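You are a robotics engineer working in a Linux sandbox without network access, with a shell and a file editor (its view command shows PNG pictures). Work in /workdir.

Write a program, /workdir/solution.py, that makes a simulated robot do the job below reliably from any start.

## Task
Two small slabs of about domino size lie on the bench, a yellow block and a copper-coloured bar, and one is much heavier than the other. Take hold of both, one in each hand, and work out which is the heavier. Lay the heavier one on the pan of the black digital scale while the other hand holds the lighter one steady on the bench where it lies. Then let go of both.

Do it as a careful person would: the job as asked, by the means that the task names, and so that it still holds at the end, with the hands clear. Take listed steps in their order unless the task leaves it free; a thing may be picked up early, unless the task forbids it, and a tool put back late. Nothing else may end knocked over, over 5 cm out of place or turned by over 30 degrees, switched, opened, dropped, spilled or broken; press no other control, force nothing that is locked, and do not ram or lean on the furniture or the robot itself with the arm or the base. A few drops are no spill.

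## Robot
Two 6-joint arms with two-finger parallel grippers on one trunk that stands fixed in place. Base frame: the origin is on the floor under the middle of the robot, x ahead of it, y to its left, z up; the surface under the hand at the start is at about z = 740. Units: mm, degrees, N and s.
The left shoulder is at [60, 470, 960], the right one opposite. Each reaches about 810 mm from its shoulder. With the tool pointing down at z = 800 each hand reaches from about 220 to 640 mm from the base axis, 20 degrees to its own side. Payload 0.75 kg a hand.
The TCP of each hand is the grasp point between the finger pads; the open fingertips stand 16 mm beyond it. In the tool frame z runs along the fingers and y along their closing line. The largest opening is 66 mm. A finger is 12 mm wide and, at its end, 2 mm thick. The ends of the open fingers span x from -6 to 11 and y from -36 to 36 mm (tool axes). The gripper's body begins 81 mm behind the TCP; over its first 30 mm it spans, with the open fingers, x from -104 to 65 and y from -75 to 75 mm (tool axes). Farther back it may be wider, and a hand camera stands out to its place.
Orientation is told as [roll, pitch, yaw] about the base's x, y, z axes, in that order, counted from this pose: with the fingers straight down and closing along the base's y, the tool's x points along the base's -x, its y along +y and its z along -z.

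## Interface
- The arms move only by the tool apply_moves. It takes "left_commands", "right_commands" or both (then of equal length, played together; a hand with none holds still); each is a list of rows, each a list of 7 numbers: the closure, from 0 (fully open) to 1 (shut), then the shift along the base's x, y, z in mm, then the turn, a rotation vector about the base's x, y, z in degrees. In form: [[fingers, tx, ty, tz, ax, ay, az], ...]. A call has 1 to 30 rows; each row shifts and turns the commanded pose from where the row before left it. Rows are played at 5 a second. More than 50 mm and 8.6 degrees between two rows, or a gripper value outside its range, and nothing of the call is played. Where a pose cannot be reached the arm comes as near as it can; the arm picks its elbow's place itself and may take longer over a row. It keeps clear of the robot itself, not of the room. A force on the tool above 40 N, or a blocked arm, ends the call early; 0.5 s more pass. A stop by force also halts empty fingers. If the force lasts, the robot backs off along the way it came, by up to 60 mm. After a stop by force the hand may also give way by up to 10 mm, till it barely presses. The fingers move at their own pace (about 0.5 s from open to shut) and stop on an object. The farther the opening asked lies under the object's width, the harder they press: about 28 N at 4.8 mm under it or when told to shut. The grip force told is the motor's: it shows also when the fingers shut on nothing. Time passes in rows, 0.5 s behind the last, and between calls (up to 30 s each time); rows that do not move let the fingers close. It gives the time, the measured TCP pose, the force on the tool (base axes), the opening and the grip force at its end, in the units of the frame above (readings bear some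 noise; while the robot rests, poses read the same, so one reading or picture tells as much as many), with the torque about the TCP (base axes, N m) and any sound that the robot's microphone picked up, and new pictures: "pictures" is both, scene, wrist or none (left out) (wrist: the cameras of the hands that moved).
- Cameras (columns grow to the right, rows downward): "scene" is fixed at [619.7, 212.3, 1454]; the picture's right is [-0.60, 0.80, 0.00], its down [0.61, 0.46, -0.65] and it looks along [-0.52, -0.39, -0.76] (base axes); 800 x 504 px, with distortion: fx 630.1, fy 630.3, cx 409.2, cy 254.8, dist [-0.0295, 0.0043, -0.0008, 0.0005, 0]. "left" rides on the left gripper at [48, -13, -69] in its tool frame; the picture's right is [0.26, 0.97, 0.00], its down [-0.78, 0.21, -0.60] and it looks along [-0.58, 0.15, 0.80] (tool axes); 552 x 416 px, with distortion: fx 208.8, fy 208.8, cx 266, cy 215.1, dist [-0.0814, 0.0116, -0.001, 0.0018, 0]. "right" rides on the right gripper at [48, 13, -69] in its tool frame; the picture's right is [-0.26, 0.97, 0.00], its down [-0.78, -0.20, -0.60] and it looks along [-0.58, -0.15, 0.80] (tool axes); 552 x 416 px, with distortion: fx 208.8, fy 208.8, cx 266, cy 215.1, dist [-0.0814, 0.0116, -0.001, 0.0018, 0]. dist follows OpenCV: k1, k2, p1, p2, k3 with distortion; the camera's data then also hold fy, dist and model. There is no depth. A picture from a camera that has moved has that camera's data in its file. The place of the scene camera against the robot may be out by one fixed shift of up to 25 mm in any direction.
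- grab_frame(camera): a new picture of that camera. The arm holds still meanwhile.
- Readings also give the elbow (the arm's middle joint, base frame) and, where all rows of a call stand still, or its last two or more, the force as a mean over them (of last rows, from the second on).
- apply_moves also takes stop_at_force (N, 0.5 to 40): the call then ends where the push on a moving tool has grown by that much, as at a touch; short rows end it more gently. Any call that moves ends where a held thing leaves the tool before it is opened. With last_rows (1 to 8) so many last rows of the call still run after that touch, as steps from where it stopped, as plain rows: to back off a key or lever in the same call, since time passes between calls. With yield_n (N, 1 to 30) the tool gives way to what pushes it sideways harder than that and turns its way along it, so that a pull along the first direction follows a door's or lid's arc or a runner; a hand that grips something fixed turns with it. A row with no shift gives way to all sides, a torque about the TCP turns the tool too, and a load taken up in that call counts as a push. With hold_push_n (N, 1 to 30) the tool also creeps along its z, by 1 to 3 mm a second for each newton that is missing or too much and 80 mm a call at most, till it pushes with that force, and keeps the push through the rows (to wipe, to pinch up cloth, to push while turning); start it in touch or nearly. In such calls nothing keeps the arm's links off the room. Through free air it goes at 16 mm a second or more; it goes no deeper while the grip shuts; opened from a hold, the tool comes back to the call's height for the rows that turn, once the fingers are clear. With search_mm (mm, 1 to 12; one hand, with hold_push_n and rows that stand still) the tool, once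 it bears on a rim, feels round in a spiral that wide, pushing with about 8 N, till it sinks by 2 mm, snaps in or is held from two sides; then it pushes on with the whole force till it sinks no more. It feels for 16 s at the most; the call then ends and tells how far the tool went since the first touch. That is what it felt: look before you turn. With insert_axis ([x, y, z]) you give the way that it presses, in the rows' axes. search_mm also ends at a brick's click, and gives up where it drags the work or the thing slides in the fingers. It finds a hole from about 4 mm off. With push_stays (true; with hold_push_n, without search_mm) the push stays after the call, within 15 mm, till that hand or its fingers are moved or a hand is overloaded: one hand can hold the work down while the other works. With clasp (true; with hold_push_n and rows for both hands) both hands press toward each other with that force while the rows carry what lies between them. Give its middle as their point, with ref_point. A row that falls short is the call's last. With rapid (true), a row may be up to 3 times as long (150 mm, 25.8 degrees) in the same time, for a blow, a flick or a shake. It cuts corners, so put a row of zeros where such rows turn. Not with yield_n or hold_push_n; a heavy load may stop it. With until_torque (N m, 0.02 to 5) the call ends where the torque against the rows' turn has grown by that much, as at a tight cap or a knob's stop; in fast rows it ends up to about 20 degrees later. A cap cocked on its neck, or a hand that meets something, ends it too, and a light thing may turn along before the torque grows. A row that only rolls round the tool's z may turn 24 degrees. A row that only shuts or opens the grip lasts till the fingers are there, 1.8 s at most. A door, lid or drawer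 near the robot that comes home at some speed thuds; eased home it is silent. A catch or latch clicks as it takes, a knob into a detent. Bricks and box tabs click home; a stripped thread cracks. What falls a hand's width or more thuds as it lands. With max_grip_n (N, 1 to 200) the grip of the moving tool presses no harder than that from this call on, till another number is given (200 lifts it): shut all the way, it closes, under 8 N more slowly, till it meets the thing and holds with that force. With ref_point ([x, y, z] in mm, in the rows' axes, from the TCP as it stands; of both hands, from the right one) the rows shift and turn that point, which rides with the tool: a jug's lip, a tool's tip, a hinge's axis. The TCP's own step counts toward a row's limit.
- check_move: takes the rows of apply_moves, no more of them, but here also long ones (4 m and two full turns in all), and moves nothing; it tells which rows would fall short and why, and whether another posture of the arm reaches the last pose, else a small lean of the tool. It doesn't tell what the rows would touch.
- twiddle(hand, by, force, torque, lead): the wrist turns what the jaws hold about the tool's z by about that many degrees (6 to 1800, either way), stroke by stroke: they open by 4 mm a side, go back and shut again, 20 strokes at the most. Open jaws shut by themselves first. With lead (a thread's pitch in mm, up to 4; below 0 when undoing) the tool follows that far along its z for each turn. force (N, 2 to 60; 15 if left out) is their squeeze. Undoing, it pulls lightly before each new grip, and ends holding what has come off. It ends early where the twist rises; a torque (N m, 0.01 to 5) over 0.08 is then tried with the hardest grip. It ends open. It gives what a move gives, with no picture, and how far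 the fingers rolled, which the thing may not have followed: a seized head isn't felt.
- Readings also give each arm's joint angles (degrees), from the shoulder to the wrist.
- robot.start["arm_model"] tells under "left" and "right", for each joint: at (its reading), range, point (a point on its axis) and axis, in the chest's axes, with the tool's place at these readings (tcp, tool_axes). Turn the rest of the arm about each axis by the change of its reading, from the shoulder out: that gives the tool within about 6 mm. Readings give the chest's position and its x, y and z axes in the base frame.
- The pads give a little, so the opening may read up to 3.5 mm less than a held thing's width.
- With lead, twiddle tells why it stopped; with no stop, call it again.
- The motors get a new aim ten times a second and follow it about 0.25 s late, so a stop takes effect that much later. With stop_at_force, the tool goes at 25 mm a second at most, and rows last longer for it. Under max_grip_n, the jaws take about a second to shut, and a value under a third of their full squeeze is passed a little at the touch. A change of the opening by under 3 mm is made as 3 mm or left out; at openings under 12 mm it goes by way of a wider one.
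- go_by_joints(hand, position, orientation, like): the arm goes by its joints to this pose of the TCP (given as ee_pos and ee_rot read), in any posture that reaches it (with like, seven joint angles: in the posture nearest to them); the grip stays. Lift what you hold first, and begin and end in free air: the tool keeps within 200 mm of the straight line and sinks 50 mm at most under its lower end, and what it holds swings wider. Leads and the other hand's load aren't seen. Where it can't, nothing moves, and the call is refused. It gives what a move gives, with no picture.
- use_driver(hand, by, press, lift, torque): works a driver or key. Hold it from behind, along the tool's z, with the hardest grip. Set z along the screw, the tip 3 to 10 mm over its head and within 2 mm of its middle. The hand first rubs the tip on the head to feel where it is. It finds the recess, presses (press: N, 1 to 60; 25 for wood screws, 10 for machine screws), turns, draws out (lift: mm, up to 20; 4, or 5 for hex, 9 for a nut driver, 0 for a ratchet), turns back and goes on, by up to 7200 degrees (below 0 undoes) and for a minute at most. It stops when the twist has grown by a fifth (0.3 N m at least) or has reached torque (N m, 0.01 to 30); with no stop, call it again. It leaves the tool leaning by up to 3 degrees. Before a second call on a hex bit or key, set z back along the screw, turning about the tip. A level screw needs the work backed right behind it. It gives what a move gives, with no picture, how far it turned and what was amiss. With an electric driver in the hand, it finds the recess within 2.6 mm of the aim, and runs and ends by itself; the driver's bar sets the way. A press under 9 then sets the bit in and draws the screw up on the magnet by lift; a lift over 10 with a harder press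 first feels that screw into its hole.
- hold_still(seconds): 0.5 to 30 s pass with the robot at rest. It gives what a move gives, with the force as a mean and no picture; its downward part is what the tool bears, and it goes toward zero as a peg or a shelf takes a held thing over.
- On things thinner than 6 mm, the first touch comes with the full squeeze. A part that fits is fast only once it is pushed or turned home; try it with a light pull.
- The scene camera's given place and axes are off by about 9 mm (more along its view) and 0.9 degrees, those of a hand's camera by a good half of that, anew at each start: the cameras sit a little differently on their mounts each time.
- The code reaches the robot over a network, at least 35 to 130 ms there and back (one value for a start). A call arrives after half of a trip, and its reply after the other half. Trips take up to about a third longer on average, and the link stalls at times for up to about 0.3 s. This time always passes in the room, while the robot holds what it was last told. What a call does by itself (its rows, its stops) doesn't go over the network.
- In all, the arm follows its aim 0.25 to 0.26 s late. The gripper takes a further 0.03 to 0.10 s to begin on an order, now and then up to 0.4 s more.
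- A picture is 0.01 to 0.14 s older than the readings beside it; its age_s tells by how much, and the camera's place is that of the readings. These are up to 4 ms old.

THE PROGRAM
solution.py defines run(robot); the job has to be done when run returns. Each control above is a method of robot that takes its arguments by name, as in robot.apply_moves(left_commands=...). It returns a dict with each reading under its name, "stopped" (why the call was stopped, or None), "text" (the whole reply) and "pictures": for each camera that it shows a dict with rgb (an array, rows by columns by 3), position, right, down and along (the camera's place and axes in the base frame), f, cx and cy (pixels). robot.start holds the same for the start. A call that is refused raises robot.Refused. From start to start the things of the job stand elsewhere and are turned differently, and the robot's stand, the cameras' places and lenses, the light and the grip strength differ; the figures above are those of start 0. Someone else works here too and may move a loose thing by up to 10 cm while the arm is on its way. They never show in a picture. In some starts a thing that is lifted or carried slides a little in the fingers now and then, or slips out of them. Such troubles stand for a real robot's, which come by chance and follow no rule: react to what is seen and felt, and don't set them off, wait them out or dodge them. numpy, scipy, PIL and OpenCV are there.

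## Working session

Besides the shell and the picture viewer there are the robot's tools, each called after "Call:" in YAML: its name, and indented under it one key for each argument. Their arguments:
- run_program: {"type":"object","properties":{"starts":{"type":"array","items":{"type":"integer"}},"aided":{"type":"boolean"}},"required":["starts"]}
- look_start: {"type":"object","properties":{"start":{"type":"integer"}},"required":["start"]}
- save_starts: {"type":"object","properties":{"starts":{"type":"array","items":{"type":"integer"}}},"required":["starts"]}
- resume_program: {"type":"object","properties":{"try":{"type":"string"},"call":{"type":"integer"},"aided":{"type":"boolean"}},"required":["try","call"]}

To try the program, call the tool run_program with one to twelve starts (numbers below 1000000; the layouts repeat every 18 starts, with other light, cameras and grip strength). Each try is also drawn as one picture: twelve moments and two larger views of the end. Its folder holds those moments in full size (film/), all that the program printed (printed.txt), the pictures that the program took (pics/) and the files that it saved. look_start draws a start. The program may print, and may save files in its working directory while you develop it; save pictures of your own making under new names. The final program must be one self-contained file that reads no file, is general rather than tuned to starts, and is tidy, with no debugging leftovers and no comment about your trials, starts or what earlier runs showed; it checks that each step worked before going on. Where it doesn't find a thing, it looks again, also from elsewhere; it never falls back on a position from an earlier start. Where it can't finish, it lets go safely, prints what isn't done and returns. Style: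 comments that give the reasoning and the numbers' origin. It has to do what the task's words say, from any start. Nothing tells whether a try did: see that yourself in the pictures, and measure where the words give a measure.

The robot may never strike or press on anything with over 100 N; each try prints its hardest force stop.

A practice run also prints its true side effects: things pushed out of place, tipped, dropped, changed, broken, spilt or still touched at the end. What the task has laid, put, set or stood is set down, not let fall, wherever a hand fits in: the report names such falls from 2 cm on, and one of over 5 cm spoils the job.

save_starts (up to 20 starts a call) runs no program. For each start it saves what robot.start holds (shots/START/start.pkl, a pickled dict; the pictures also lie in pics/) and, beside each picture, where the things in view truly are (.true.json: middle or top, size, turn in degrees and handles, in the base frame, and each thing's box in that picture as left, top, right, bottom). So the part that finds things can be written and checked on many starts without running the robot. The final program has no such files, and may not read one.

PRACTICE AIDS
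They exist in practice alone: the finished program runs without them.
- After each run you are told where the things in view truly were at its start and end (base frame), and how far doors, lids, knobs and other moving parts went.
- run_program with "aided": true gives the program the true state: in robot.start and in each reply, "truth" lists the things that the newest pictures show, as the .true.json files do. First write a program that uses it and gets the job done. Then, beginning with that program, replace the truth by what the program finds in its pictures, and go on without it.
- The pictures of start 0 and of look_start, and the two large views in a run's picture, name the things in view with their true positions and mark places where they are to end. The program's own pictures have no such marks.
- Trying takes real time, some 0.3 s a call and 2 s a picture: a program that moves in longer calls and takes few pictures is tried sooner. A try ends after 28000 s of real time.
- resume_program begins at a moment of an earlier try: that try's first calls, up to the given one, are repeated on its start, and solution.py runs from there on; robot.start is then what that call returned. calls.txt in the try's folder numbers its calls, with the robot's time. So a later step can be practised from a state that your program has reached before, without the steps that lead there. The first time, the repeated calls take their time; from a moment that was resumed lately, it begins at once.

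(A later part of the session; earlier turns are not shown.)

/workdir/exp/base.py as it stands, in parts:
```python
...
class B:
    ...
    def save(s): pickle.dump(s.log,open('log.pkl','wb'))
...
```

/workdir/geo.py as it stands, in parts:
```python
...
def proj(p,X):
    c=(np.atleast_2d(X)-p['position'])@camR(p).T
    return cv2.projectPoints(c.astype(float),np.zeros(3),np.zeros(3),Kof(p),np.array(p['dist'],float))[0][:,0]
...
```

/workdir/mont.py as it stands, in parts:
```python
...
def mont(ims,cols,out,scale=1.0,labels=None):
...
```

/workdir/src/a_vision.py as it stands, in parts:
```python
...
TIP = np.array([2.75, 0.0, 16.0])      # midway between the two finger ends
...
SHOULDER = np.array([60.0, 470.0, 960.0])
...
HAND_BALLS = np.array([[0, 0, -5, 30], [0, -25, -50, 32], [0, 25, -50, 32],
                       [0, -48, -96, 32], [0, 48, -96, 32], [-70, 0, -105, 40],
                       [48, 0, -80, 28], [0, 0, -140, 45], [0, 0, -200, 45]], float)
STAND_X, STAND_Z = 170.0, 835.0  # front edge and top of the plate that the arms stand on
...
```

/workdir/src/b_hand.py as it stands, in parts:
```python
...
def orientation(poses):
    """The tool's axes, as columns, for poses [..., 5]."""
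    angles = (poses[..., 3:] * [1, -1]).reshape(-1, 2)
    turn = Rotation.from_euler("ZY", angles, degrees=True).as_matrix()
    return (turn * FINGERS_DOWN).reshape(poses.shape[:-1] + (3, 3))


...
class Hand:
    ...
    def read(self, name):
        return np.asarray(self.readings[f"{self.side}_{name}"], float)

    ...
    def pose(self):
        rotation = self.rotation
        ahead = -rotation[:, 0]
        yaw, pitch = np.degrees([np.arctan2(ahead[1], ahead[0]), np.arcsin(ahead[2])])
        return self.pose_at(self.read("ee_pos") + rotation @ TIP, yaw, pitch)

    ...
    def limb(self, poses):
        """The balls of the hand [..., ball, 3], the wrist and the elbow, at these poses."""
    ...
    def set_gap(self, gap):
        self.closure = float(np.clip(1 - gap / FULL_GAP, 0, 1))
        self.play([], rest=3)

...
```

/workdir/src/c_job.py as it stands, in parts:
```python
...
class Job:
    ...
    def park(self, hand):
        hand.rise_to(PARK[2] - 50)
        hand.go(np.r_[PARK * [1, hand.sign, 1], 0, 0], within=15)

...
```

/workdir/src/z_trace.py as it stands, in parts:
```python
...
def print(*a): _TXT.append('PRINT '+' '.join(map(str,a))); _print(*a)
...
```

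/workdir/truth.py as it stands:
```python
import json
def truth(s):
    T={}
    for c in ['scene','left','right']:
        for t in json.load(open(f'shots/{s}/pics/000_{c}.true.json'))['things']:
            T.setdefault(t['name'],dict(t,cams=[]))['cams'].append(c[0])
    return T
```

View /workdir/runs/014_start306/film.png

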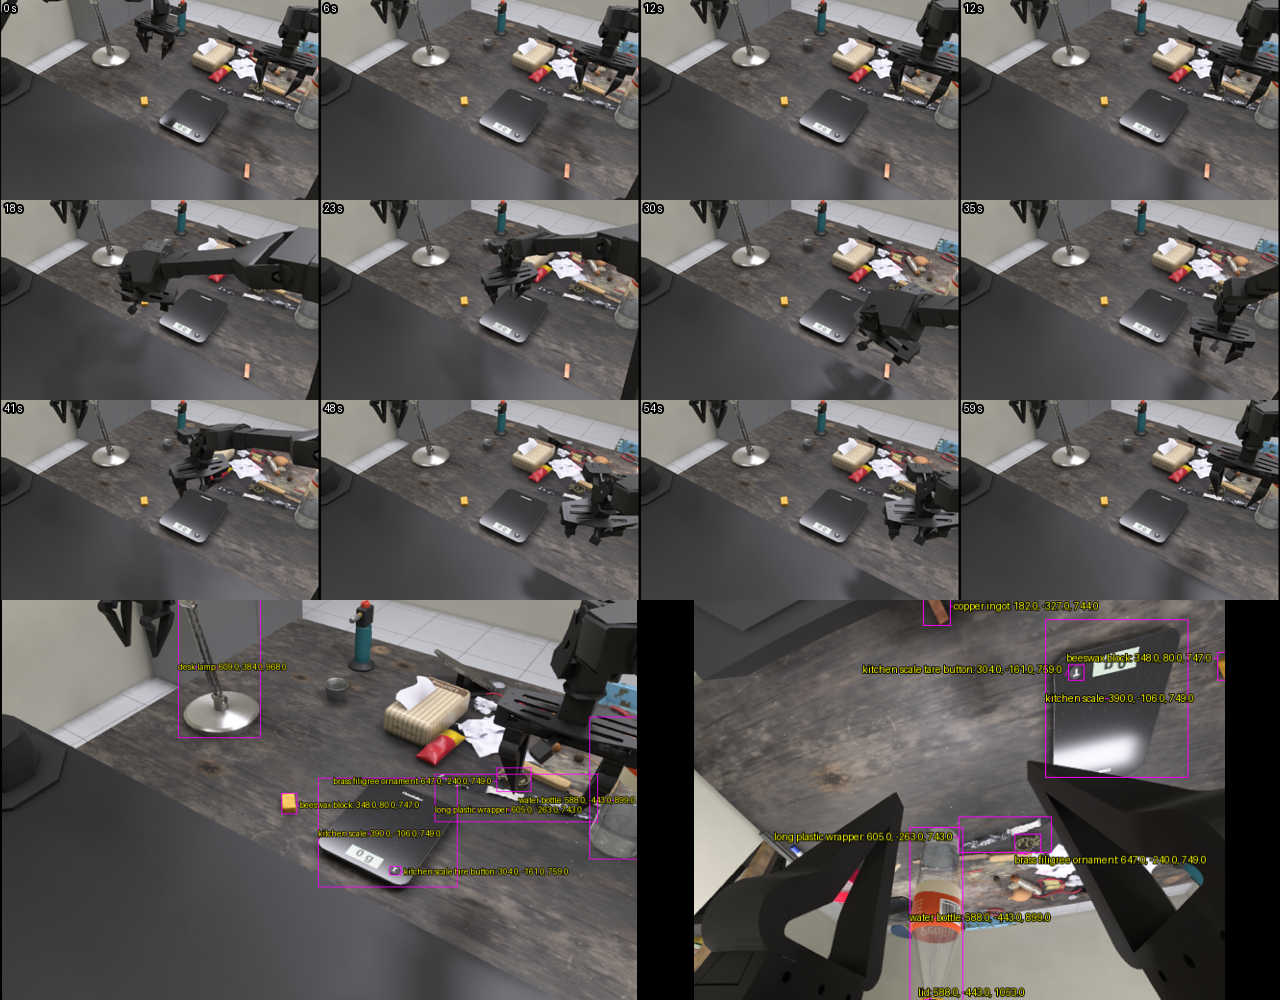

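View /workdir/runs/014_start311/film.png

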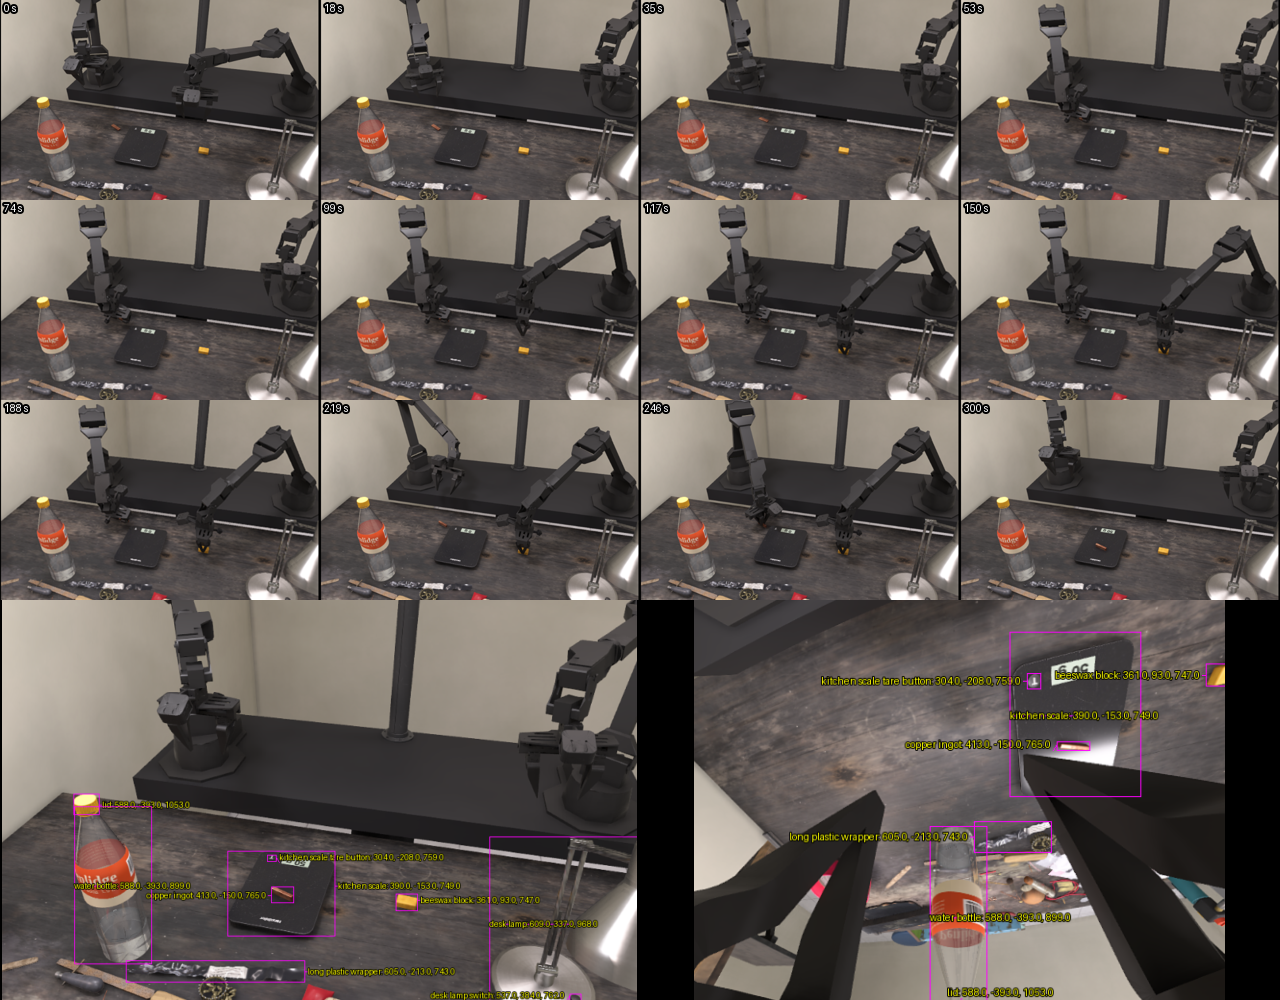

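```bash
cd /workdir && ls runs/014_start306 runs/014_start306/pics runs/014_start306/film; cat t_plan.py; cat src/z_trace.py; ls exp; head -c 1500 runs/014_start306/calls.txt
```

```text
runs/014_start306:
calls.txt
film
film.png
pics
printed.txt
solution.py

runs/014_start306/film:
00_0s.png
01_6s.png
02_12s.png
03_12s.png
04_18s.png
05_23s.png
06_30s.png
07_35s.png
08_41s.png
09_48s.png
10_54s.png
11_59s.png

runs/014_start306/pics:
000_left.json
000_left.png
000_right.json
000_right.png
000_scene.json
000_scene.png
006_left.json
006_left.png
012_right.json
012_right.png
013_scene.json
013_scene.png
014_scene.json
014_scene.png
016_right.json
016_right.png
019_right.json
019_right.png
021_right.json
021_right.png
028_right.json
028_right.png
029_scene.json
029_scene.png
031_right.json
031_right.png
032_scene.json
032_scene.png
034_right.json
034_right.png
037_right.json
037_right.png
046_right.json
046_right.png
048_right.json
048_right.png
054_right.json
054_right.png
055_scene.json
055_scene.png
import pickle,sys,time
for f in('a_vision','b_hand','c_job'): exec(open(f'src/{f}.py').read())
from truth import truth
np.set_printoptions(precision=0,suppress=True,linewidth=200)
class Rb: pass
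def setp(j,h,pose,gap=66):
    R=orientation(pose);j.readings[h.side+'_ee_pos']=pose[:3]-R@TIP;j.readings[h.side+'_ee_rot']=Rotation.from_matrix(R*[-1,1,-1]).as_euler('xyz',degrees=True);j.readings[h.side+'_finger_gap']=gap;h.closure=int(gap<66)
for s in range(18):
    r=Rb();r.start=pickle.load(open(f'shots/{s}/start.pkl','rb'));j=Job(r);T=truth(s)
    L,R=j.hands
    for h in j.hands: setp(j,h,np.r_[PARK*[1,h.sign,1],0,0])
    for sl,n,h in((j.block,'beeswax block',L),(j.bar,'copper ingot',R)): sl.place=np.r_[T[n]['centre'][:2],T[n]['yaw']];sl.hand=h
    j.scale.place=np.r_[T['kitchen scale pan']['top'][:2],0]-[104,0,0]
    lo=j.lookout(R,np.r_[j.scale.place[:2],758],90,0)
    t=time.time()
    p,w=j.plan_grip(j.bar);setp(j,R,p,13)
    q,w2=j.plan_grip(j.block);setp(j,L,q,24)
    g,c=j.plan_laying(R,p[4],p+[0,0,33,0,0])
    room=(np.linalg.norm(R.limb(g)[0][:,None]-L.limb(q)[0],axis=-1)-HAND_BALLS[:,3]-HAND_BALLS[:,3:]).min()
    st=lambda h,p:np.linalg.norm(h.limb(p)[1]-h.shoulder)
    setp(j,R,g+[0,0,100,0,0]);lo2=j.lookout(R,np.r_[j.scale.place[:2],758],90,0)
    print(s,'bar',p[3:],w,'%.0f'%st(R,p),'block',q[3:],w2,'%.0f'%st(L,q),'lay',g[:2]-j.pan_spots([0,0]),g[3],'%.0f c%.1f room %.0f'%(st(R,g),c,room),'look',lo-np.r_[j.scale.place[:2],758,0,0],lo2[3:],'%.1fs'%(time.time()-t))


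# ---- development trace (not part of the final program)
import pickle as _pk, traceback as _tb
_LOG=[]; _TXT=[]
def _f(x):
    if isinstance(x,(Hand,)): return x.side[0].upper()
    if isinstance(x,(Slab,Scale)): return x.name.split()[-1]
    if isinstance(x,View): return 'v'
    if isinstance(x,np.ndarray): return str(np.round(x,1).tolist())
    if isinstance(x,(float,np.floating)): return '%.2f'%x
    if isinstance(x,(tuple,list)): return '('+','.join(map(_f,x))+')'
    if isinstance(x,Job): return ''
    return str(x)[:40]
class _Proxy:
    def __init__(s,r): s._r=r; s.start=r.start; s.Refused=r.Refused; s.n=0; s.t=0
    def __getattr__(s,k):
        def call(**kw):
            rep=getattr(s._r,k)(**kw); s.n+=1; s.t=rep.get('time_s',s.t)
            _LOG.append((k,kw,{a:b for a,b in rep.items() if a not in('text','pictures')},{c:{a:b for a,b in p.items() if a!='rgb'} for c,p in rep.get('pictures',{}).items()}))
            if k=='apply_moves':
                for h in('left','right'):
                    if h+'_commands' in kw:
                        c=np.array(kw[h+'_commands']); R=Rotation.from_euler('xyz',rep[h+'_ee_rot'],degrees=True).as_matrix()*[-1,1,-1]
                        _TXT.append('      #%d t%.1f %s n%d g%.2f d%s -> tip%s rot%s F%s gap%.1f %s'%(s.n,s.t,h[0],len(c),c[0,0],_f(c[:,1:].sum(0)),_f(rep[h+'_ee_pos']+R@TIP),rep[h+'_ee_rot'],rep[h+'_contact_force'],rep[h+'_finger_gap'],rep['stopped'] or ''))
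            else: _TXT.append('      #%d t%.1f %s %s'%(s.n,s.t,k,kw))
            return rep
        return call
def _wrap(cls,name):
    fn=getattr(cls,name)
    def w(*a,**k):
        r=fn(*a,**k); _TXT.append('  %s(%s) = %s'%(name,','.join(map(_f,a)),_f(r))); return r
    setattr(cls,name,w)
for _c,_ns in((Slab,['find']),(Scale,['find']),(Hand,['go','sink_to','ease_off']),(Job,['plan_grip','heft','take','lay','search','release','follow_scale','draw_clear'])):
    for _n in _ns: _wrap(_c,_n)
_print=print
def print(*a): _TXT.append('PRINT '+' '.join(map(str,a))); _print(*a)
_run=run
def run(robot):
    p=_Proxy(robot)
    try: _run(p)
    except Exception: print(_tb.format_exc())
    finally:
        _print('calls',p.n,'t',p.t)
        open('trace.txt','w').write('\n'.join(_TXT)); _pk.dump(_LOG,open('calls.pkl','wb'))
base.py
e1.py
e2.py
e3.py
1 1.1 s apply_moves
2 1.9 s apply_moves
3 4.6 s apply_moves
4 5.8 s apply_moves
5 6.0 s grab_frame
6 7.3 s apply_moves
7 8.1 s apply_moves
8 9.7 s apply_moves
9 11.0 s apply_moves
10 11.1 s grab_frame
11 11.7 s grab_frame
12 12.4 s grab_frame
13 15.4 s apply_moves
14 15.5 s grab_frame
15 17.5 s apply_moves
16 17.6 s grab_frame
17 19.8 s apply_moves
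18 20.0 s grab_frame
19 21.1 s apply_moves
20 22.0 s apply_moves
21 22.8 s apply_moves
22 25.3 s apply_moves
23 26.1 s apply_moves
24 26.2 s grab_frame
25 26.5 s grab_frame
26 29.1 s apply_moves
27 29.2 s grab_frame
28 29.5 s grab_frame
29 31.9 s apply_moves
30 32.0 s grab_frame
31 33.2 s apply_moves
32 34.0 s apply_moves
33 34.2 s grab_frame
34 35.3 s apply_moves
35 36.1 s apply_moves
36 37.2 s apply_moves
37 38.4 s apply_moves
38 39.3 s apply_moves
39 41.5 s apply_moves
40 41.6 s grab_frame
41 43.0 s apply_moves
42 43.2 s grab_frame
43 44.3 s apply_moves
44 45.2 s apply_moves
45 47.6 s apply_moves
46 48.4 s apply_moves
47 48.5 s grab_frame
48 48.8 s grab_frame
49 50.1 s apply_moves
50 51.0 s apply_moves
51 52.2 s apply_moves
52 53.3 s apply_moves
53 54.3 s apply_moves
54 55.2 s apply_moves
55 56.4 s apply_moves
56 57.2 s apply_moves
57 59.0 s apply_moves
```

```bash
cd /workdir && cat exp/base.py; cat exp/e3.py | head -60; cat geo.py; cat mont.py; python - <<'EOF'
import json
for n in ('046_right','048_right','054_right'):
    print(n, json.load(open(f'runs/014_start306/pics/{n}.json')))
EOF
python - <<'EOF'
from PIL import Image
ims=[Image.open(f'/workdir/runs/014_start306/pics/{n}.png') for n in('034_right','037_right','048_right','054_right')]
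W=Image.new('RGB',(1104,832))
for k,i in enumerate(ims): W.paste(i,((k%2)*552,(k//2)*416))
W.save('/workdir/view/m306.png')
EOF
```

```text
import numpy as np, pickle, cv2, os, sys
from scipy.spatial.transform import Rotation as Rot
R0=np.diag([-1.,1,-1])
H=('left','right')
def rotm(r): return Rot.from_euler('xyz',r,degrees=True).as_matrix()@R0
class B:
    def __init__(s,robot):
        s.r=robot; s.last=robot.start; s.log=[('start',robot.start)]
        s.cp={h:np.array(robot.start[h+'_ee_pos'],float) for h in H}
        s.cR={h:rotm(robot.start[h+'_ee_rot']) for h in H}
        s.g={h:0. for h in H}
        s.truth={}
        s.upd(robot.start)
    def upd(s,rep):
        t=rep.get('truth')
        if t:
            if isinstance(t,dict): t=t.get('things',t)
            for x in t: s.truth[x['name']]=x
    def show(s,tag,hands=H):
        r=s.last
        print(tag,'t=%.1f'%r['time_s'],r['stopped'] or '',*['| %s p-c %s z %.1f rot %s F %s gap %.1f/%.1f'%(h[0],np.round(np.array(r[h+'_ee_pos'])-s.cp[h],1),r[h+'_ee_pos'][2],r[h+'_ee_rot'],r[h+'_contact_force'],r[h+'_finger_gap'],r[h+'_finger_force']) for h in hands])
    def rec(s,tag,rep):
        if rep.get('stopped') and 'now the measured' in rep['stopped']:
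            for h in H: s.cp[h]=np.array(rep[h+'_ee_pos'],float); s.cR[h]=rotm(rep[h+'_ee_rot'])
        s.last=rep; s.upd(rep); s.log.append((tag,dict(rep,cp={h:s.cp[h].copy() for h in H})))
        return rep
    def go(s,tag,goals,step=25,n=None,still=0,**kw):
        # goals: hand -> (pos, R or None, grip or None)
        D={}
        N=1
        for h,(p,R,g) in goals.items():
            d=np.array(p,float)-s.cp[h]
            rv=Rot.from_matrix((s.cR[h] if R is None else R)@s.cR[h].T).as_rotvec(degrees=True)
            N=max(N,int(np.ceil(np.linalg.norm(d)/step)),int(np.ceil(np.linalg.norm(rv)/8)))
            D[h]=(d,rv)
            if g is not None: s.g[h]=g
            s.cp[h]=np.array(p,float)
            if R is not None: s.cR[h]=R
        N=n or N
        a={h+'_commands':[[s.g[h],*map(float,d/N),*map(float,rv/N)]]*N+[[s.g[h],0,0,0,0,0,0]]*still for h,(d,rv) in D.items()}
        return s.rec(tag,s.r.apply_moves(**a,**kw))
    def by(s,tag,d,**kw):
        return s.go(tag,{h:(s.cp[h]+np.array(v),None,None) for h,v in d.items()},**kw)
    def save(s): pickle.dump(s.log,open('log.pkl','wb'))
def wrap(a,p=180): return (a+p/2)%p-p/2

NM={'left':'beeswax block','right':'copper ingot'}
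OP={'left':1-48/66,'right':1-38/66}
def pos(b,h): return np.array(b.last[h+'_ee_pos'],float)
def approach(b,zs=(900,850,810,790,790,775)):
    off={h:np.zeros(3) for h in H}
    for k,z in enumerate(zs):
        G={h:(np.r_[b.truth[NM[h]]['centre'][:2],z],rotm([0,0,wrap(b.truth[NM[h]]['yaw'])]),OP[h]) for h in H}
        b.go('z%d'%z,{h:(G[h][0]-off[h],G[h][1],G[h][2]) for h in H},pictures='wrist',still=2)
        if k: off={h:pos(b,h)-b.cp[h] for h in H}
    b.show('appr')
def touch(b):
    done={}
    for k in range(25):
        hs=[h for h in H if h not in done]
        if not hs: break
        z0={h:(pos(b,h)[2]-b.cp[h][2]) for h in hs}
        if k==0: ref=z0
        b.by('dn',{h:(0,0,-2) for h in hs},pictures='none',still=1)
        for h in hs:
            if pos(b,h)[2]-b.cp[h][2]>ref[h]+2.5 and pos(b,h)[2]<763: done[h]=(pos(b,h)[2],pos(b,h)[2]-ref[h])
    b.show('touch'); print(done)
    return done
def tool(yaw,pitch): return Rot.from_euler('z',yaw,degrees=True).as_matrix()@rotm([0,-pitch,0])
def run(robot):
    b=B(robot)
    rng=np.random.default_rng(int(b.cp['left'][0]*10))
    P={'left':0,'right':rng.choice([0,15,25])}
    OP={'left':1-43/66,'right':1-32/66}
    b.go('back',{h:(np.r_[min(b.cp[h][0],340),b.truth[NM[h]]['centre'][1]+(20 if h=='left' else -20),960],None,0) for h in H},pictures='both',still=2)
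    off={h:np.zeros(3) for h in H}
    for k,z in enumerate((900,850,810,785,770,764)):
        G={h:(np.r_[b.truth[NM[h]]['centre'][:2],z],tool(wrap(b.truth[NM[h]]['yaw']-(-45 if h=='left' else 45))+(-45 if h=='left' else 45),P[h]),OP[h]) for h in H}
        b.go('z%d'%z,{h:(G[h][0]-off[h],G[h][1],G[h][2]) for h in H},pictures='both' if z in(900,785) else 'wrist',still=2)
        if k: off={h:pos(b,h)-b.cp[h] for h in H}
        if b.last['stopped']: b.show('z%d'%z)
    b.show('appr')
    d=pos(b,'left')-pos(b,'right'); d[2]=0; n=np.linalg.norm(d)
    r=robot.check_move(right_commands=[[0.5,0,0,40,0,0,0]]+[[0.5,*map(float,d*(1-260/n)),0,0,0]]+[[0.5,*map(float,d/n*20),0,0,0]]*10)
    print({k:v for k,v in r.items() if k!='pictures'})
    b.save()
import numpy as np,cv2
from scipy.spatial.transform import Rotation as Rot
R0=np.diag([-1.,1,-1])
def rotm(r): return Rot.from_euler('xyz',r,degrees=True).as_matrix()@R0
def camR(p): return np.array([p['right'],p['down'],p['along']],float)
def Kof(p): return np.array([[p['f'],0,p['cx']],[0,p.get('fy',p['f']),p['cy']],[0,0,1.]])
def proj(p,X):
    c=(np.atleast_2d(X)-p['position'])@camR(p).T
    return cv2.projectPoints(c.astype(float),np.zeros(3),np.zeros(3),Kof(p),np.array(p['dist'],float))[0][:,0]
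def box(c,size,yaw):
    s=np.array([[i,j,k] for k in(-.5,.5) for i,j in((-.5,-.5),(.5,-.5),(.5,.5),(-.5,.5))])*size
    return s@Rot.from_euler('z',yaw,degrees=True).as_matrix().T+c
def crop(im,c,r,z):
    M=np.array([[z,0,z*(r-c[0])],[0,z,z*(r-c[1])]],float)
    return cv2.warpAffine(im,M,(int(2*r*z),int(2*r*z)),flags=cv2.INTER_CUBIC),lambda q:(np.atleast_2d(q)*z+M[:,2])
import sys,cv2,numpy as np
def mont(ims,cols,out,scale=1.0,labels=None):
    ims=[cv2.resize(i,None,fx=scale,fy=scale,interpolation=cv2.INTER_AREA if scale<1 else cv2.INTER_CUBIC) if scale!=1 else i.copy() for i in ims]
    h=max(i.shape[0] for i in ims);w=max(i.shape[1] for i in ims)
    rows=(len(ims)+cols-1)//cols
    M=np.zeros((rows*h,cols*w,3),np.uint8)
    for k,i in enumerate(ims):
        if labels: cv2.putText(i,str(labels[k]),(4,16),0,0.55,(0,255,0),2)
        M[k//cols*h:k//cols*h+i.shape[0],k%cols*w:k%cols*w+i.shape[1]]=i
    cv2.imwrite(out,M)
046_right {'position': [246.7, -177.5, 993.5], 'right': [-0.6643, 0.7433, 0.0785], 'down': [0.4927, 0.3564, 0.7939], 'along': [0.5621, 0.566, -0.6029], 'f': 208.8, 'cx': 266.0, 'cy': 215.1, 'fy': 208.8, 'dist': [-0.0814, 0.0116, -0.001, 0.0018, 0], 'model': 'radial', 'age_s': 0.032}
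048_right {'position': [258.7, -144.8, 914.3], 'right': [-0.6666, 0.7412, 0.0793], 'down': [0.4931, 0.3586, 0.7926], 'along': [0.559, 0.5675, -0.6045], 'f': 208.8, 'cx': 266.0, 'cy': 215.1, 'fy': 208.8, 'dist': [-0.0814, 0.0116, -0.001, 0.0018, 0], 'model': 'radial', 'age_s': 0.029}
054_right {'position': [191.0, -374.9, 972.3], 'right': [-0.2991, 0.9512, 0.0758], 'down': [0.5914, 0.1225, 0.797], 'along': [0.7489, 0.2831, -0.5992], 'f': 208.8, 'cx': 266.0, 'cy': 215.1, 'fy': 208.8, 'dist': [-0.0814, 0.0116, -0.001, 0.0018, 0], 'model': 'radial', 'age_s': 0.043}
```

View /workdir/view/m306.png

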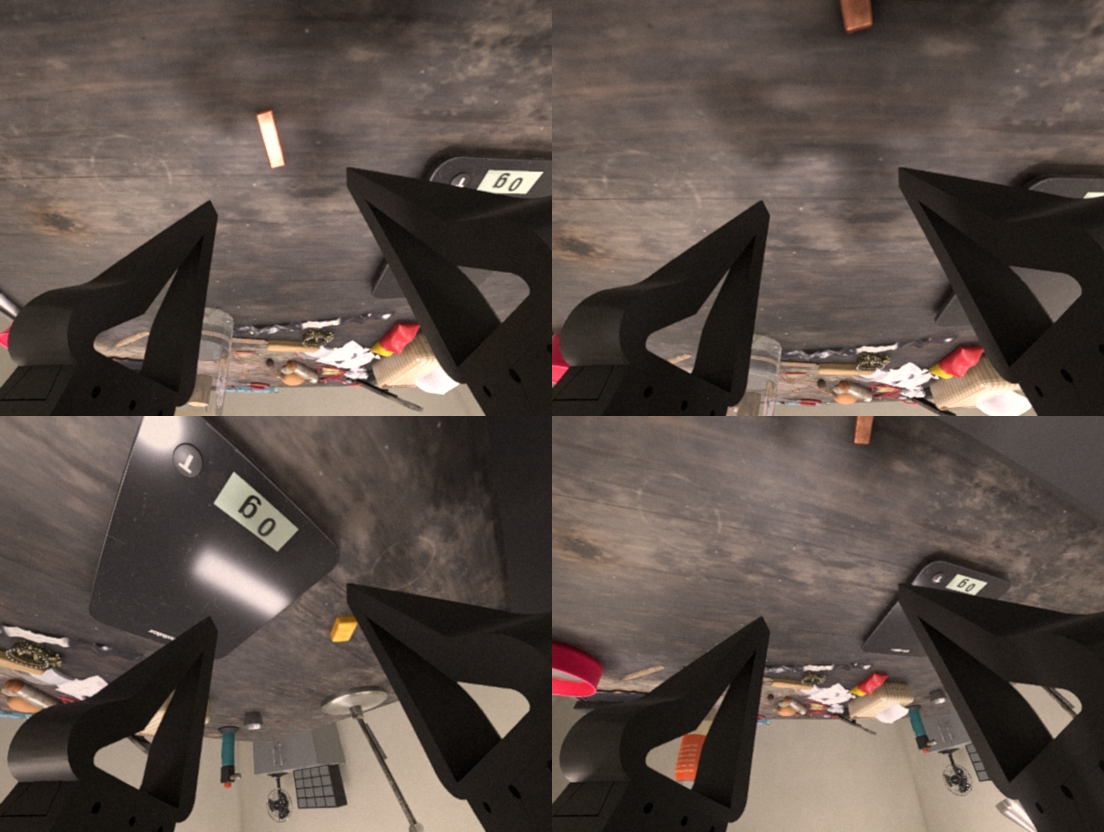

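```bash
cd /workdir && cat > exp/e4.py <<'EOF'
# map reachability near the stand with check_move (development only)
import pickle
def run(robot):
    job = Job(robot)
    h = job.hands[1]
    job.park(job.hands[0]); job.park(h)
    h.set_gap(34)
    out=[]
    def check(pose):
        start=h.pose
        way=[pose+[0,0,150,0,0],pose+[0,0,60,0,0],pose+[0,0,30,0,0],pose]
        R=[h.rotation]+[orientation(p) for p in way]
        P=[h.read('ee_pos')]+[p[:3]-orientation(p)@TIP for p in way]
        rows=[[h.closure,*map(float,P[k+1]-P[k]),*map(float,Rotation.from_matrix(R[k+1]@R[k].T).as_rotvec(degrees=True))] for k in range(4)]
        r=robot.check_move(right_commands=rows)
        return r
    first=True
    for x in (210,195,180,165):
      for y in (-330,):
        for yaw in (0,45,90,135,180,-45,-90):
          for pitch in (0,15,30,-15,-30):
            r=check(np.array([x,y,742.,yaw,pitch]))
            if first: print({k:v for k,v in r.items() if k!='pictures'}); first=False
            out.append((x,y,yaw,pitch,r['text']))
    pickle.dump(out,open('reach.pkl','wb'))
EOF
cp solution.py sol_clean_014.py; cat src/a_vision.py src/b_hand.py src/c_job.py exp/e4.py > solution.py
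python - <<'EOF'
import pickle,cv2,numpy as np
from geo import proj
from mont import mont
ims=[]
for s in (5,0,1,2,3,4,6,7):
    st=pickle.load(open(f'/workdir/shots/{s}/start.pkl','rb'));p=st['pictures']['scene']
    im=cv2.cvtColor(np.array(p['rgb']),cv2.COLOR_RGB2BGR)
    im=np.clip((im/255.)**0.6*255,0,255).astype(np.uint8)
    for x,z,c in((170,835,(0,0,255)),(170,775,(0,255,0)),(170,740,(255,0,0))):
        P=proj(p,np.array([[x,y,z] for y in range(-600,601,50)],float))
        for q in P:
            if 0<=q[0]<800 and 0<=q[1]<504: cv2.circle(im,tuple(np.int32(q)),2,c,-1)
    ims.append(im)
mont(ims[:6],2,'/workdir/view/stand.png',0.9)
EOF
```

```text
(no output)
```

View /workdir/view/stand.png

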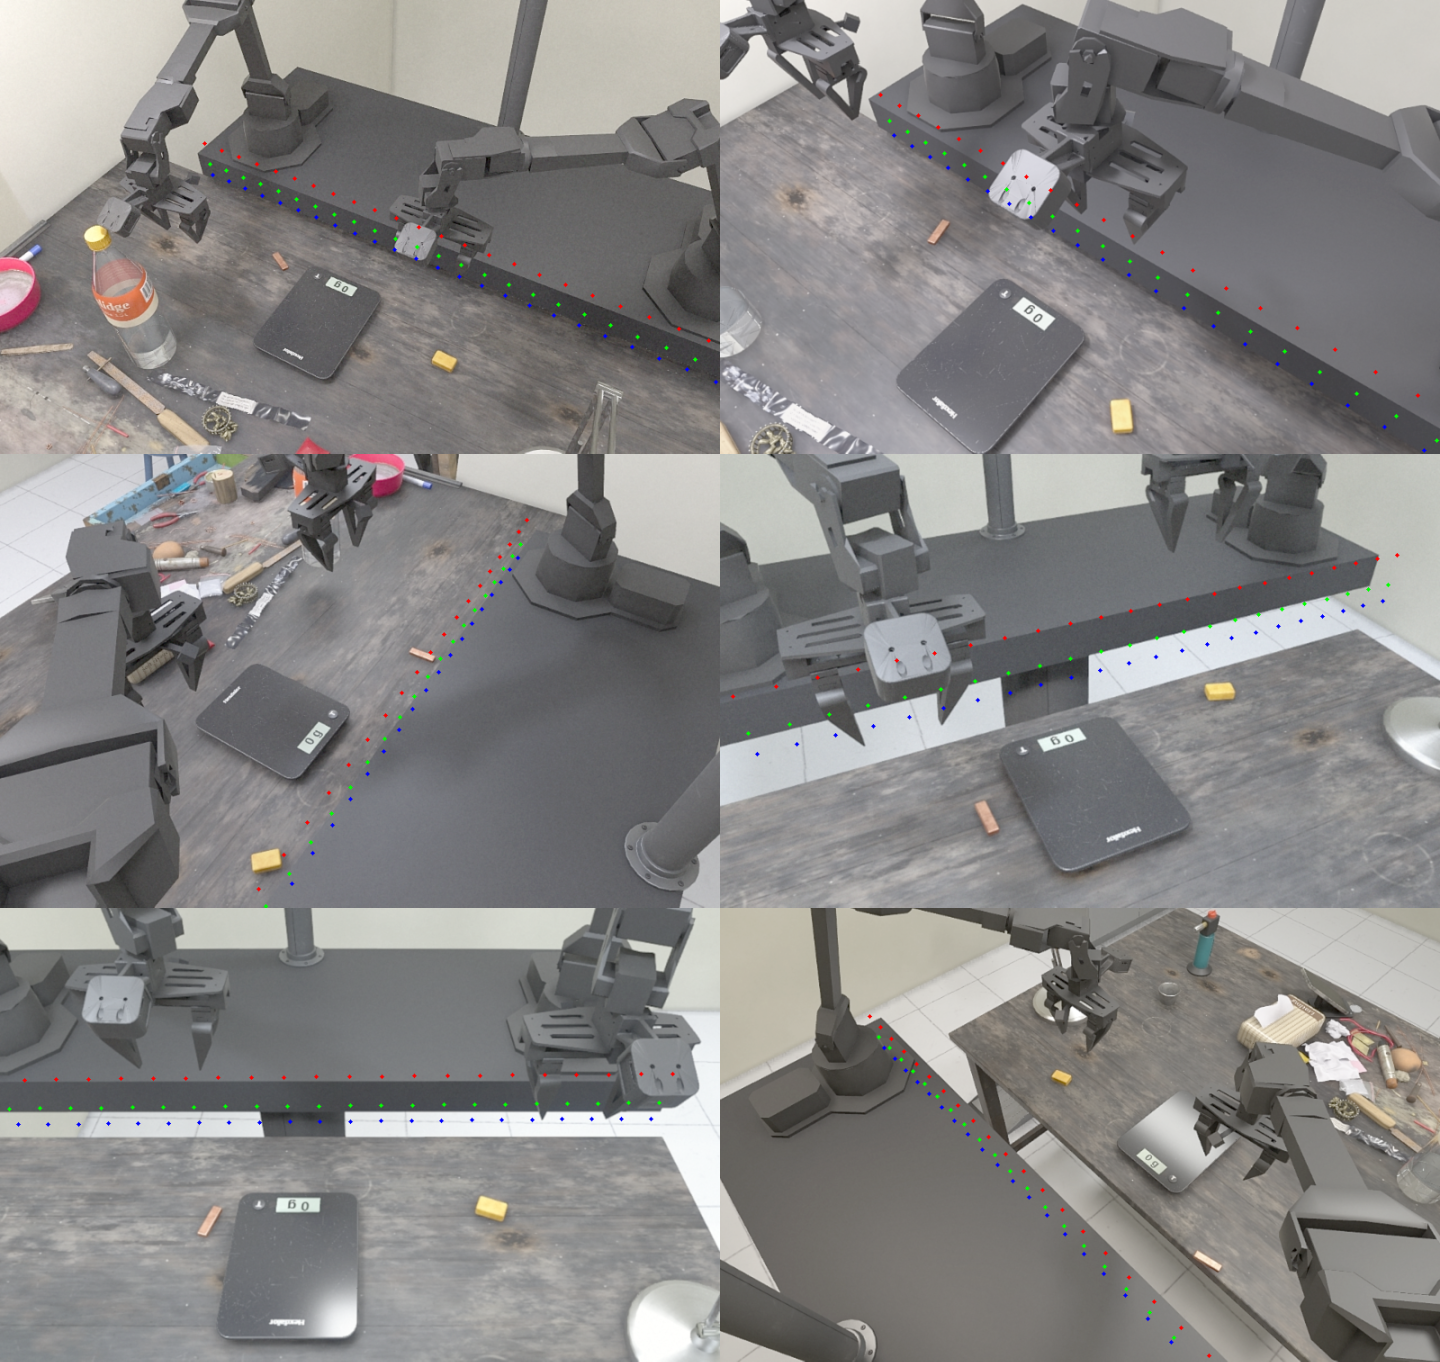

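Call:
run_program:
  starts: [306]

```text
start 306: the program ran to its end; ended at 27 s after 147 calls; force stops 0; side effects: none; picture: runs/015_start306/film.png
truly, at the start (base frame, mm): beeswax block middle [348.0, 80.0, 747.0], turned -139.0 degrees; copper ingot middle [275.0, -339.0, 744.0], turned 16.0 degrees; kitchen scale pan top [408.0, -106.0, 758.0], turned -90.0 degrees; water bottle middle [588.0, -443.0, 899.0], turned 90.0 degrees; kitchen scale middle [390.0, -106.0, 749.0], turned -90.0 degrees; kitchen scale tare button middle [304.0, -161.0, 759.0], slid to -0.0 (shut 0.0, open 2.0); long plastic wrapper middle [605.0, -263.0, 743.0], its own corners [[644.0, -413.0, 746.0], [588.0, -110.0, 740.0], [563.0, -114.0, 742.0], [619.0, -416.0, 740.0]], 100% lying open; brass filigree ornament middle [647.0, -240.0, 749.0], turned 82.0 degrees; flat file middle [678.0, -386.0, 748.0], turned 90.0 degrees; red and yellow snack bag middle [663.0, -81.0, 753.0]; desk lamp middle [609.0, 384.0, 968.0], turned 90.0 degrees; black pin vice middle [670.0, -479.0, 752.0], turned 90.0 degrees; striped tissue pack middle [743.0, -9.0, 768.0]; steel parts cup middle [720.0, 214.0, 758.0], turned 90.0 degrees; borax bag middle [729.0, -226.0, 745.0]; part stripped red wire middle [744.0, -436.0, 742.0], turned 90.0 degrees
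truly, at the end (base frame, mm): beeswax block middle [348.0, 80.0, 747.0], turned -139.0 degrees; copper ingot middle [275.0, -339.0, 744.0], turned 16.0 degrees; kitchen scale pan top [408.0, -106.0, 758.0], turned -90.0 degrees; kitchen scale tare button middle [304.0, -161.0, 759.0], slid to -0.0 (shut 0.0, open 2.0); lid middle [588.0, -443.0, 1053.0], turned 90.0 degrees; desk lamp middle [609.0, 384.0, 968.0], turned 90.0 degrees; water bottle middle [588.0, -443.0, 899.0], turned 90.0 degrees; kitchen scale middle [390.0, -106.0, 749.0], turned -90.0 degrees; long plastic wrapper middle [605.0, -263.0, 743.0], its own corners [[644.0, -413.0, 746.0], [588.0, -110.0, 740.0], [563.0, -114.0, 742.0], [619.0, -416.0, 740.0]], 100% lying open; brass filigree ornament middle [647.0, -240.0, 749.0], turned 82.0 degrees
truly, parts that move: kitchen scale tare button slides from 0 (shut) to 2 (open) mm: -0 at the start, -0 to -0 on the way, -0 at the end
{'stopped': None, 'text': "right hand would fall short: row 4 (row 4: the arm would meet the robot's body; short by 4.0 mm and 0.0 degrees; no clear posture reaches the last pose from here; it does with the tool turned by [-11.0, 11.0, 0.0] degrees about the base axes)", 'right hand would fall short': "row 4 (row 4: the arm would meet the robot's body; short by 4.0 mm and 0.0 degrees; no clear posture reaches the last pose from here; it does with the tool turned by [-11.0, 11.0, 0.0] degrees about the base axes)"}
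```

```bash
cd /workdir && python - <<'EOF'
import pickle,re,collections
o=pickle.load(open('runs/015_start306/reach.pkl','rb'))
T=collections.OrderedDict()
kinds=collections.Counter()
for x,y,yaw,p,t in o:
    m=re.findall(r'row (\d): ([^;]*); short by ([\d.]+) mm and ([\d.]+)',t)
    for a in m: kinds[a[1]]+=1
    T.setdefault((x,yaw),{})[p]='ok' if not m else ' '.join('%s:%s/%s'%(a[0],round(float(a[2])),round(float(a[3]))) for a in m)
for k,v in T.items(): print(k,' | '.join('%3d %-22s'%(p,v[p]) for p in (-30,-15,0,15,30)))
print(kinds); print(o[-1][-1]); print(o[3][-1])
EOF
```

```text
(210, 0) -30 ok                     | -15 ok                     |   0 4:4/0                  |  15 3:12/0                 |  30 2:8/0                 
(210, 45) -30 ok                     | -15 3:5/0                  |   0 3:28/0                 |  15 2:8/0                  |  30 2:37/0                
(210, 90) -30 2:7/0                  | -15 3:30/0                 |   0 3:27/0                 |  15 3:30/0                 |  30 2:7/0                 
(210, 135) -30 2:17/0                 | -15 2:11/0                 |   0 3:32/0                 |  15 3:16/0                 |  30 ok                    
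(210, 180) -30 2:11/0                 | -15 3:21/0                 |   0 ok                     |  15 ok                     |  30 ok                    
(210, -45) -30 ok                     | -15 3:8/0                  |   0 3:28/0                 |  15 2:8/0                  |  30 2:17/0                
(210, -90) -30 2:10/0                 | -15 3:32/0                 |   0 3:28/0                 |  15 3:32/0                 |  30 2:8/0                 
(195, 0) -30 ok                     | -15 ok                     |   0 3:12/0                 |  15 2:8/0                  |  30 2:27/0                
(195, 45) -30 2:26/0                 | -15 2:28/0                 |   0 2:29/0                 |  15 2:30/0                 |  30 2:45/0                
(195, 90) -30 2:30/0                 | -15 2:29/0                 |   0 2:28/0                 |  15 2:29/0                 |  30 2:30/0                
(195, 135) -30 2:29/0                 | -15 2:28/0                 |   0 2:27/0                 |  15 2:25/0                 |  30 2:25/0                
(195, 180) -30 2:26/0                 | -15 2:13/0                 |   0 3:31/0                 |  15 ok                     |  30 ok                    
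(195, -45) -30 2:26/0                 | -15 2:28/0                 |   0 2:29/0                 |  15 2:30/0                 |  30 2:33/0                
(195, -90) -30 2:30/0                 | -15 2:29/0                 |   0 2:28/0                 |  15 2:29/0                 |  30 2:30/0                
(180, 0) -30 2:28/0                 | -15 2:29/0                 |   0 2:31/0                 |  15 2:32/0                 |  30 2:36/0                
(180, 45) -30 2:32/0                 | -15 2:30/0                 |   0 2:29/0                 |  15 2:30/0                 |  30 2:49/0                
(180, 90) -30 2:30/0                 | -15 2:29/0                 |   0 2:28/0                 |  15 2:29/0                 |  30 2:30/0                
(180, 135) -30 2:29/0                 | -15 2:28/0                 |   0 2:27/0                 |  15 2:28/0                 |  30 2:29/0                
(180, 180) -30 2:33/0                 | -15 2:29/0                 |   0 2:28/0                 |  15 2:26/0                 |  30 2:26/0                
(180, -45) -30 2:33/0                 | -15 2:30/0                 |   0 2:29/0                 |  15 2:30/0                 |  30 2:33/0                
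(180, -90) -30 2:40/0                 | -15 2:29/0                 |   0 2:28/0                 |  15 2:29/0                 |  30 2:30/0                
(165, 0) -30 2:34/0                 | -15 2:32/0                 |   0 2:31/0                 |  15 2:32/0                 |  30 2:41/0                
(165, 45) -30 2:32/0                 | -15 2:30/0                 |   0 2:29/0                 |  15 2:30/0                 |  30 2:53/0                
(165, 90) -30 2:30/0                 | -15 2:29/0                 |   0 2:28/0                 |  15 2:29/0                 |  30 2:44/0                
(165, 135) -30 2:29/0                 | -15 2:28/0                 |   0 2:27/0                 |  15 2:28/0                 |  30 2:29/0                
(165, 180) -30 2:37/0                 | -15 2:29/0                 |   0 2:28/0                 |  15 2:29/0                 |  30 2:31/0                
(165, -45) -30 2:33/0                 | -15 2:30/0                 |   0 2:29/0                 |  15 2:30/0                 |  30 2:33/0                
(165, -90) -30 2:56/0                 | -15 2:29/0                 |   0 2:28/0                 |  15 2:29/0                 |  30 2:30/0                
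Counter({"the arm would meet the robot's body": 128})
right hand would fall short: row 2, 3, 4 (row 2: the arm would meet the robot's body; short by 56.0 mm and 0.0 degrees; no clear posture reaches the last pose from here)
every row is in reach
```

```bash
cd /workdir && cat > moved.py <<'EOF'
import glob,re,numpy as np
from truth import truth
seen=set()
for f in sorted(glob.glob('runs/*/trace.txt')):
    run=f.split('/')[1]; s=int(run.split('start')[1])
    if run[:3] in('011','012','013'): continue
    T=truth(s%18)
    for nm,tn in(('bar','copper ingot'),('block','beeswax block')):
        c=np.array(T[tn]['centre'][:2]); 
        for l in open(f):
            if 'lost' in l and nm in l: break
            m=re.match(r'\s+plan_grip\(,?%s.*= \(\[([-\d., ]+)\]'%nm,l)
            if m:
                p=np.array(eval(m.group(1)))[:2]
                if np.linalg.norm(p-c)>30 and (s,nm) not in seen:
                    seen.add((s,nm)); print(run,nm,c.round(),'->',p.round(),(p-c).round(),round(np.linalg.norm(p-c)))
for s in range(18):
    T=truth(s); print(s,np.round(T['copper ingot']['centre'][:2]),round(T['copper ingot']['yaw']),np.round(T['beeswax block']['centre'][:2]),round(T['beeswax block']['yaw']),np.round(T['kitchen scale pan']['top'][:2]))
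EOF
python moved.py
cat > exp/e4.py <<'EOF'
# map reachability near the stand with check_move (development only)
import pickle
def run(robot):
    job = Job(robot)
    h = job.hands[1]
    job.park(job.hands[0]); job.park(h)
    h.set_gap(0)
    out=[]
    def check(pose):
        way=[np.r_[250,pose[1],900,pose[3:]],np.r_[250,pose[1:]],np.r_[120,pose[1:]]]
        R=[h.rotation]+[orientation(p) for p in way]
        P=[h.read('ee_pos')]+[p[:3]-orientation(p)@TIP for p in way]
        rows=[[h.closure,*map(float,P[k+1]-P[k]),*map(float,Rotation.from_matrix(R[k+1]@R[k].T).as_rotvec(degrees=True))] for k in range(3)]
        return robot.check_move(right_commands=rows)
    for gap in (0,44):
      h.set_gap(gap)
      for y in (-330,-200):
        for z in (742,770,800) if y==-330 else (742,):
          for yaw in (180,150,120,90,0,45):
            for pitch in (0,20,30,40) if yaw>45 else (0,-15,-30):
              r=check(np.array([0,y,z,yaw,pitch],float))
              out.append((gap,y,z,yaw,pitch,r['text']))
    pickle.dump(out,open('reach.pkl','wb'))
EOF
cat src/a_vision.py src/b_hand.py src/c_job.py exp/e4.py > solution.py
```

```text
009_start203 bar [ 297. -305.] -> [ 226. -258.] [-71.  47.] 85
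009_start21 bar [372. -92.] -> [ 336. -152.] [-36. -60.] 70
010_start222 block [300. 241.] -> [293. 179.] [ -7. -62.] 62
010_start224 bar [ 297. -227.] -> [ 237. -181.] [-60.  46.] 76
0 [ 275. -339.] 16 [348.  80.] -139 [ 408. -106.]
1 [ 246. -234.] 3 [243. 238.] 45 [408.  35.]
2 [ 406. -228.] 2 [315. 163.] 71 [ 433. -100.]
3 [372. -92.] 163 [353. 304.] 68 [458.  31.]
4 [ 310. -253.] -78 [405. 246.] 109 [488. -50.]
5 [ 297. -305.] 61 [358.  94.] 88 [ 408. -153.]
6 [ 365. -192.] 79 [300. 241.] 96 [390.   0.]
7 [ 279. -321.] 30 [399.   5.] 53 [ 408. -122.]
8 [ 297. -227.] 51 [301. 179.] 145 [458. -42.]
9 [334. -89.] -33 [460. 216.] 54 [508.  46.]
10 [ 407. -282.] 29 [297. 134.] 16 [408. -35.]
11 [ 333. -135.] 41 [469. 279.] -84 [424.  50.]
12 [ 278. -245.] -104 [374.  53.] -106 [408. -97.]
13 [ 467. -184.] -77 [430. 243.] -41 [459.   0.]
14 [ 292. -260.] -61 [294. 127.] 107 [408. -34.]
15 [ 396. -262.] -25 [377. 123.] 114 [481. -50.]
16 [ 324. -113.] 30 [283. 129.] 41 [458.  55.]
17 [ 334. -232.] -77 [359. 209.] 180 [414. -50.]
```

Call:
run_program:
  starts: [306]

```text
start 306: the program ran to its end; ended at 36 s after 185 calls; force stops 0; side effects: none; picture: runs/016_start306/film.png
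truly, at the start (base frame, mm): beeswax block middle [348.0, 80.0, 747.0], turned -139.0 degrees; copper ingot middle [275.0, -339.0, 744.0], turned 16.0 degrees; kitchen scale pan top [408.0, -106.0, 758.0], turned -90.0 degrees; water bottle middle [588.0, -443.0, 899.0], turned 90.0 degrees; kitchen scale middle [390.0, -106.0, 749.0], turned -90.0 degrees; kitchen scale tare button middle [304.0, -161.0, 759.0], slid to -0.0 (shut 0.0, open 2.0); long plastic wrapper middle [605.0, -263.0, 743.0], its own corners [[644.0, -413.0, 746.0], [588.0, -110.0, 740.0], [563.0, -114.0, 742.0], [619.0, -416.0, 740.0]], 100% lying open; brass filigree ornament middle [647.0, -240.0, 749.0], turned 82.0 degrees; flat file middle [678.0, -386.0, 748.0], turned 90.0 degrees; red and yellow snack bag middle [663.0, -81.0, 753.0]; desk lamp middle [609.0, 384.0, 968.0], turned 90.0 degrees; black pin vice middle [670.0, -479.0, 752.0], turned 90.0 degrees; striped tissue pack middle [743.0, -9.0, 768.0]; steel parts cup middle [720.0, 214.0, 758.0], turned 90.0 degrees; borax bag middle [729.0, -226.0, 745.0]; part stripped red wire middle [744.0, -436.0, 742.0], turned 90.0 degrees
truly, at the end (base frame, mm): beeswax block middle [348.0, 80.0, 747.0], turned -139.0 degrees; copper ingot middle [275.0, -339.0, 744.0], turned 16.0 degrees; kitchen scale pan top [408.0, -106.0, 758.0], turned -90.0 degrees; kitchen scale tare button middle [304.0, -161.0, 759.0], slid to -0.0 (shut 0.0, open 2.0); lid middle [588.0, -443.0, 1053.0], turned 90.0 degrees; desk lamp middle [609.0, 384.0, 968.0], turned 90.0 degrees; water bottle middle [588.0, -443.0, 899.0], turned 90.0 degrees; kitchen scale middle [390.0, -106.0, 749.0], turned -90.0 degrees; long plastic wrapper middle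 [605.0, -263.0, 743.0], its own corners [[644.0, -413.0, 746.0], [588.0, -110.0, 740.0], [563.0, -114.0, 742.0], [619.0, -416.0, 740.0]], 100% lying open; brass filigree ornament middle [647.0, -240.0, 749.0], turned 82.0 degrees
truly, parts that move: kitchen scale tare button slides from 0 (shut) to 2 (open) mm: -0 at the start, -0 to -0 on the way, -0 at the end
```

```bash
cd /workdir && python - <<'EOF'
import pickle,re,collections
o=pickle.load(open('runs/016_start306/reach.pkl','rb'))
for f in('a_vision','b_hand','c_job'): exec(open(f'src/{f}.py').read())
class H(Hand):
    def __init__(s): s.shoulder=SHOULDER*[1,-1,1]
h=H()
def model(y,z,yaw,p):
    xs=np.arange(260,110,-1.);P=np.array([[x,y,z,yaw,p] for x in xs],float)
    b=h.limb(P)[0];st=(np.maximum(b[...,0]-STAND_X,b[...,2]-STAND_Z)-HAND_BALLS[:,3]).min(-1)
    return xs[st>0].min()
T=collections.OrderedDict()
for g,y,z,yaw,p,t in o:
    m=re.findall(r'row (\d): ([^;]*); short by ([\d.]+) mm and ([\d.]+)',t)
    T.setdefault((g,y,z,yaw),{})[p]=('ok' if not m else ('%.0f'%(120+float(m[0][2])) if m[0][0]=='3' else 'r'+m[0][0]))+'(%.0f)'%model(y,z,yaw,p)
for k,v in T.items(): print(k,' | '.join('%3d %-10s'%(p,v[p]) for p in v))
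EOF
```

```text
Traceback (most recent call last):
  File "<stdin>", line 14, in <module>
  File "<stdin>", line 10, in model
ValueError: zero-size array to reduction operation minimum which has no identity
```

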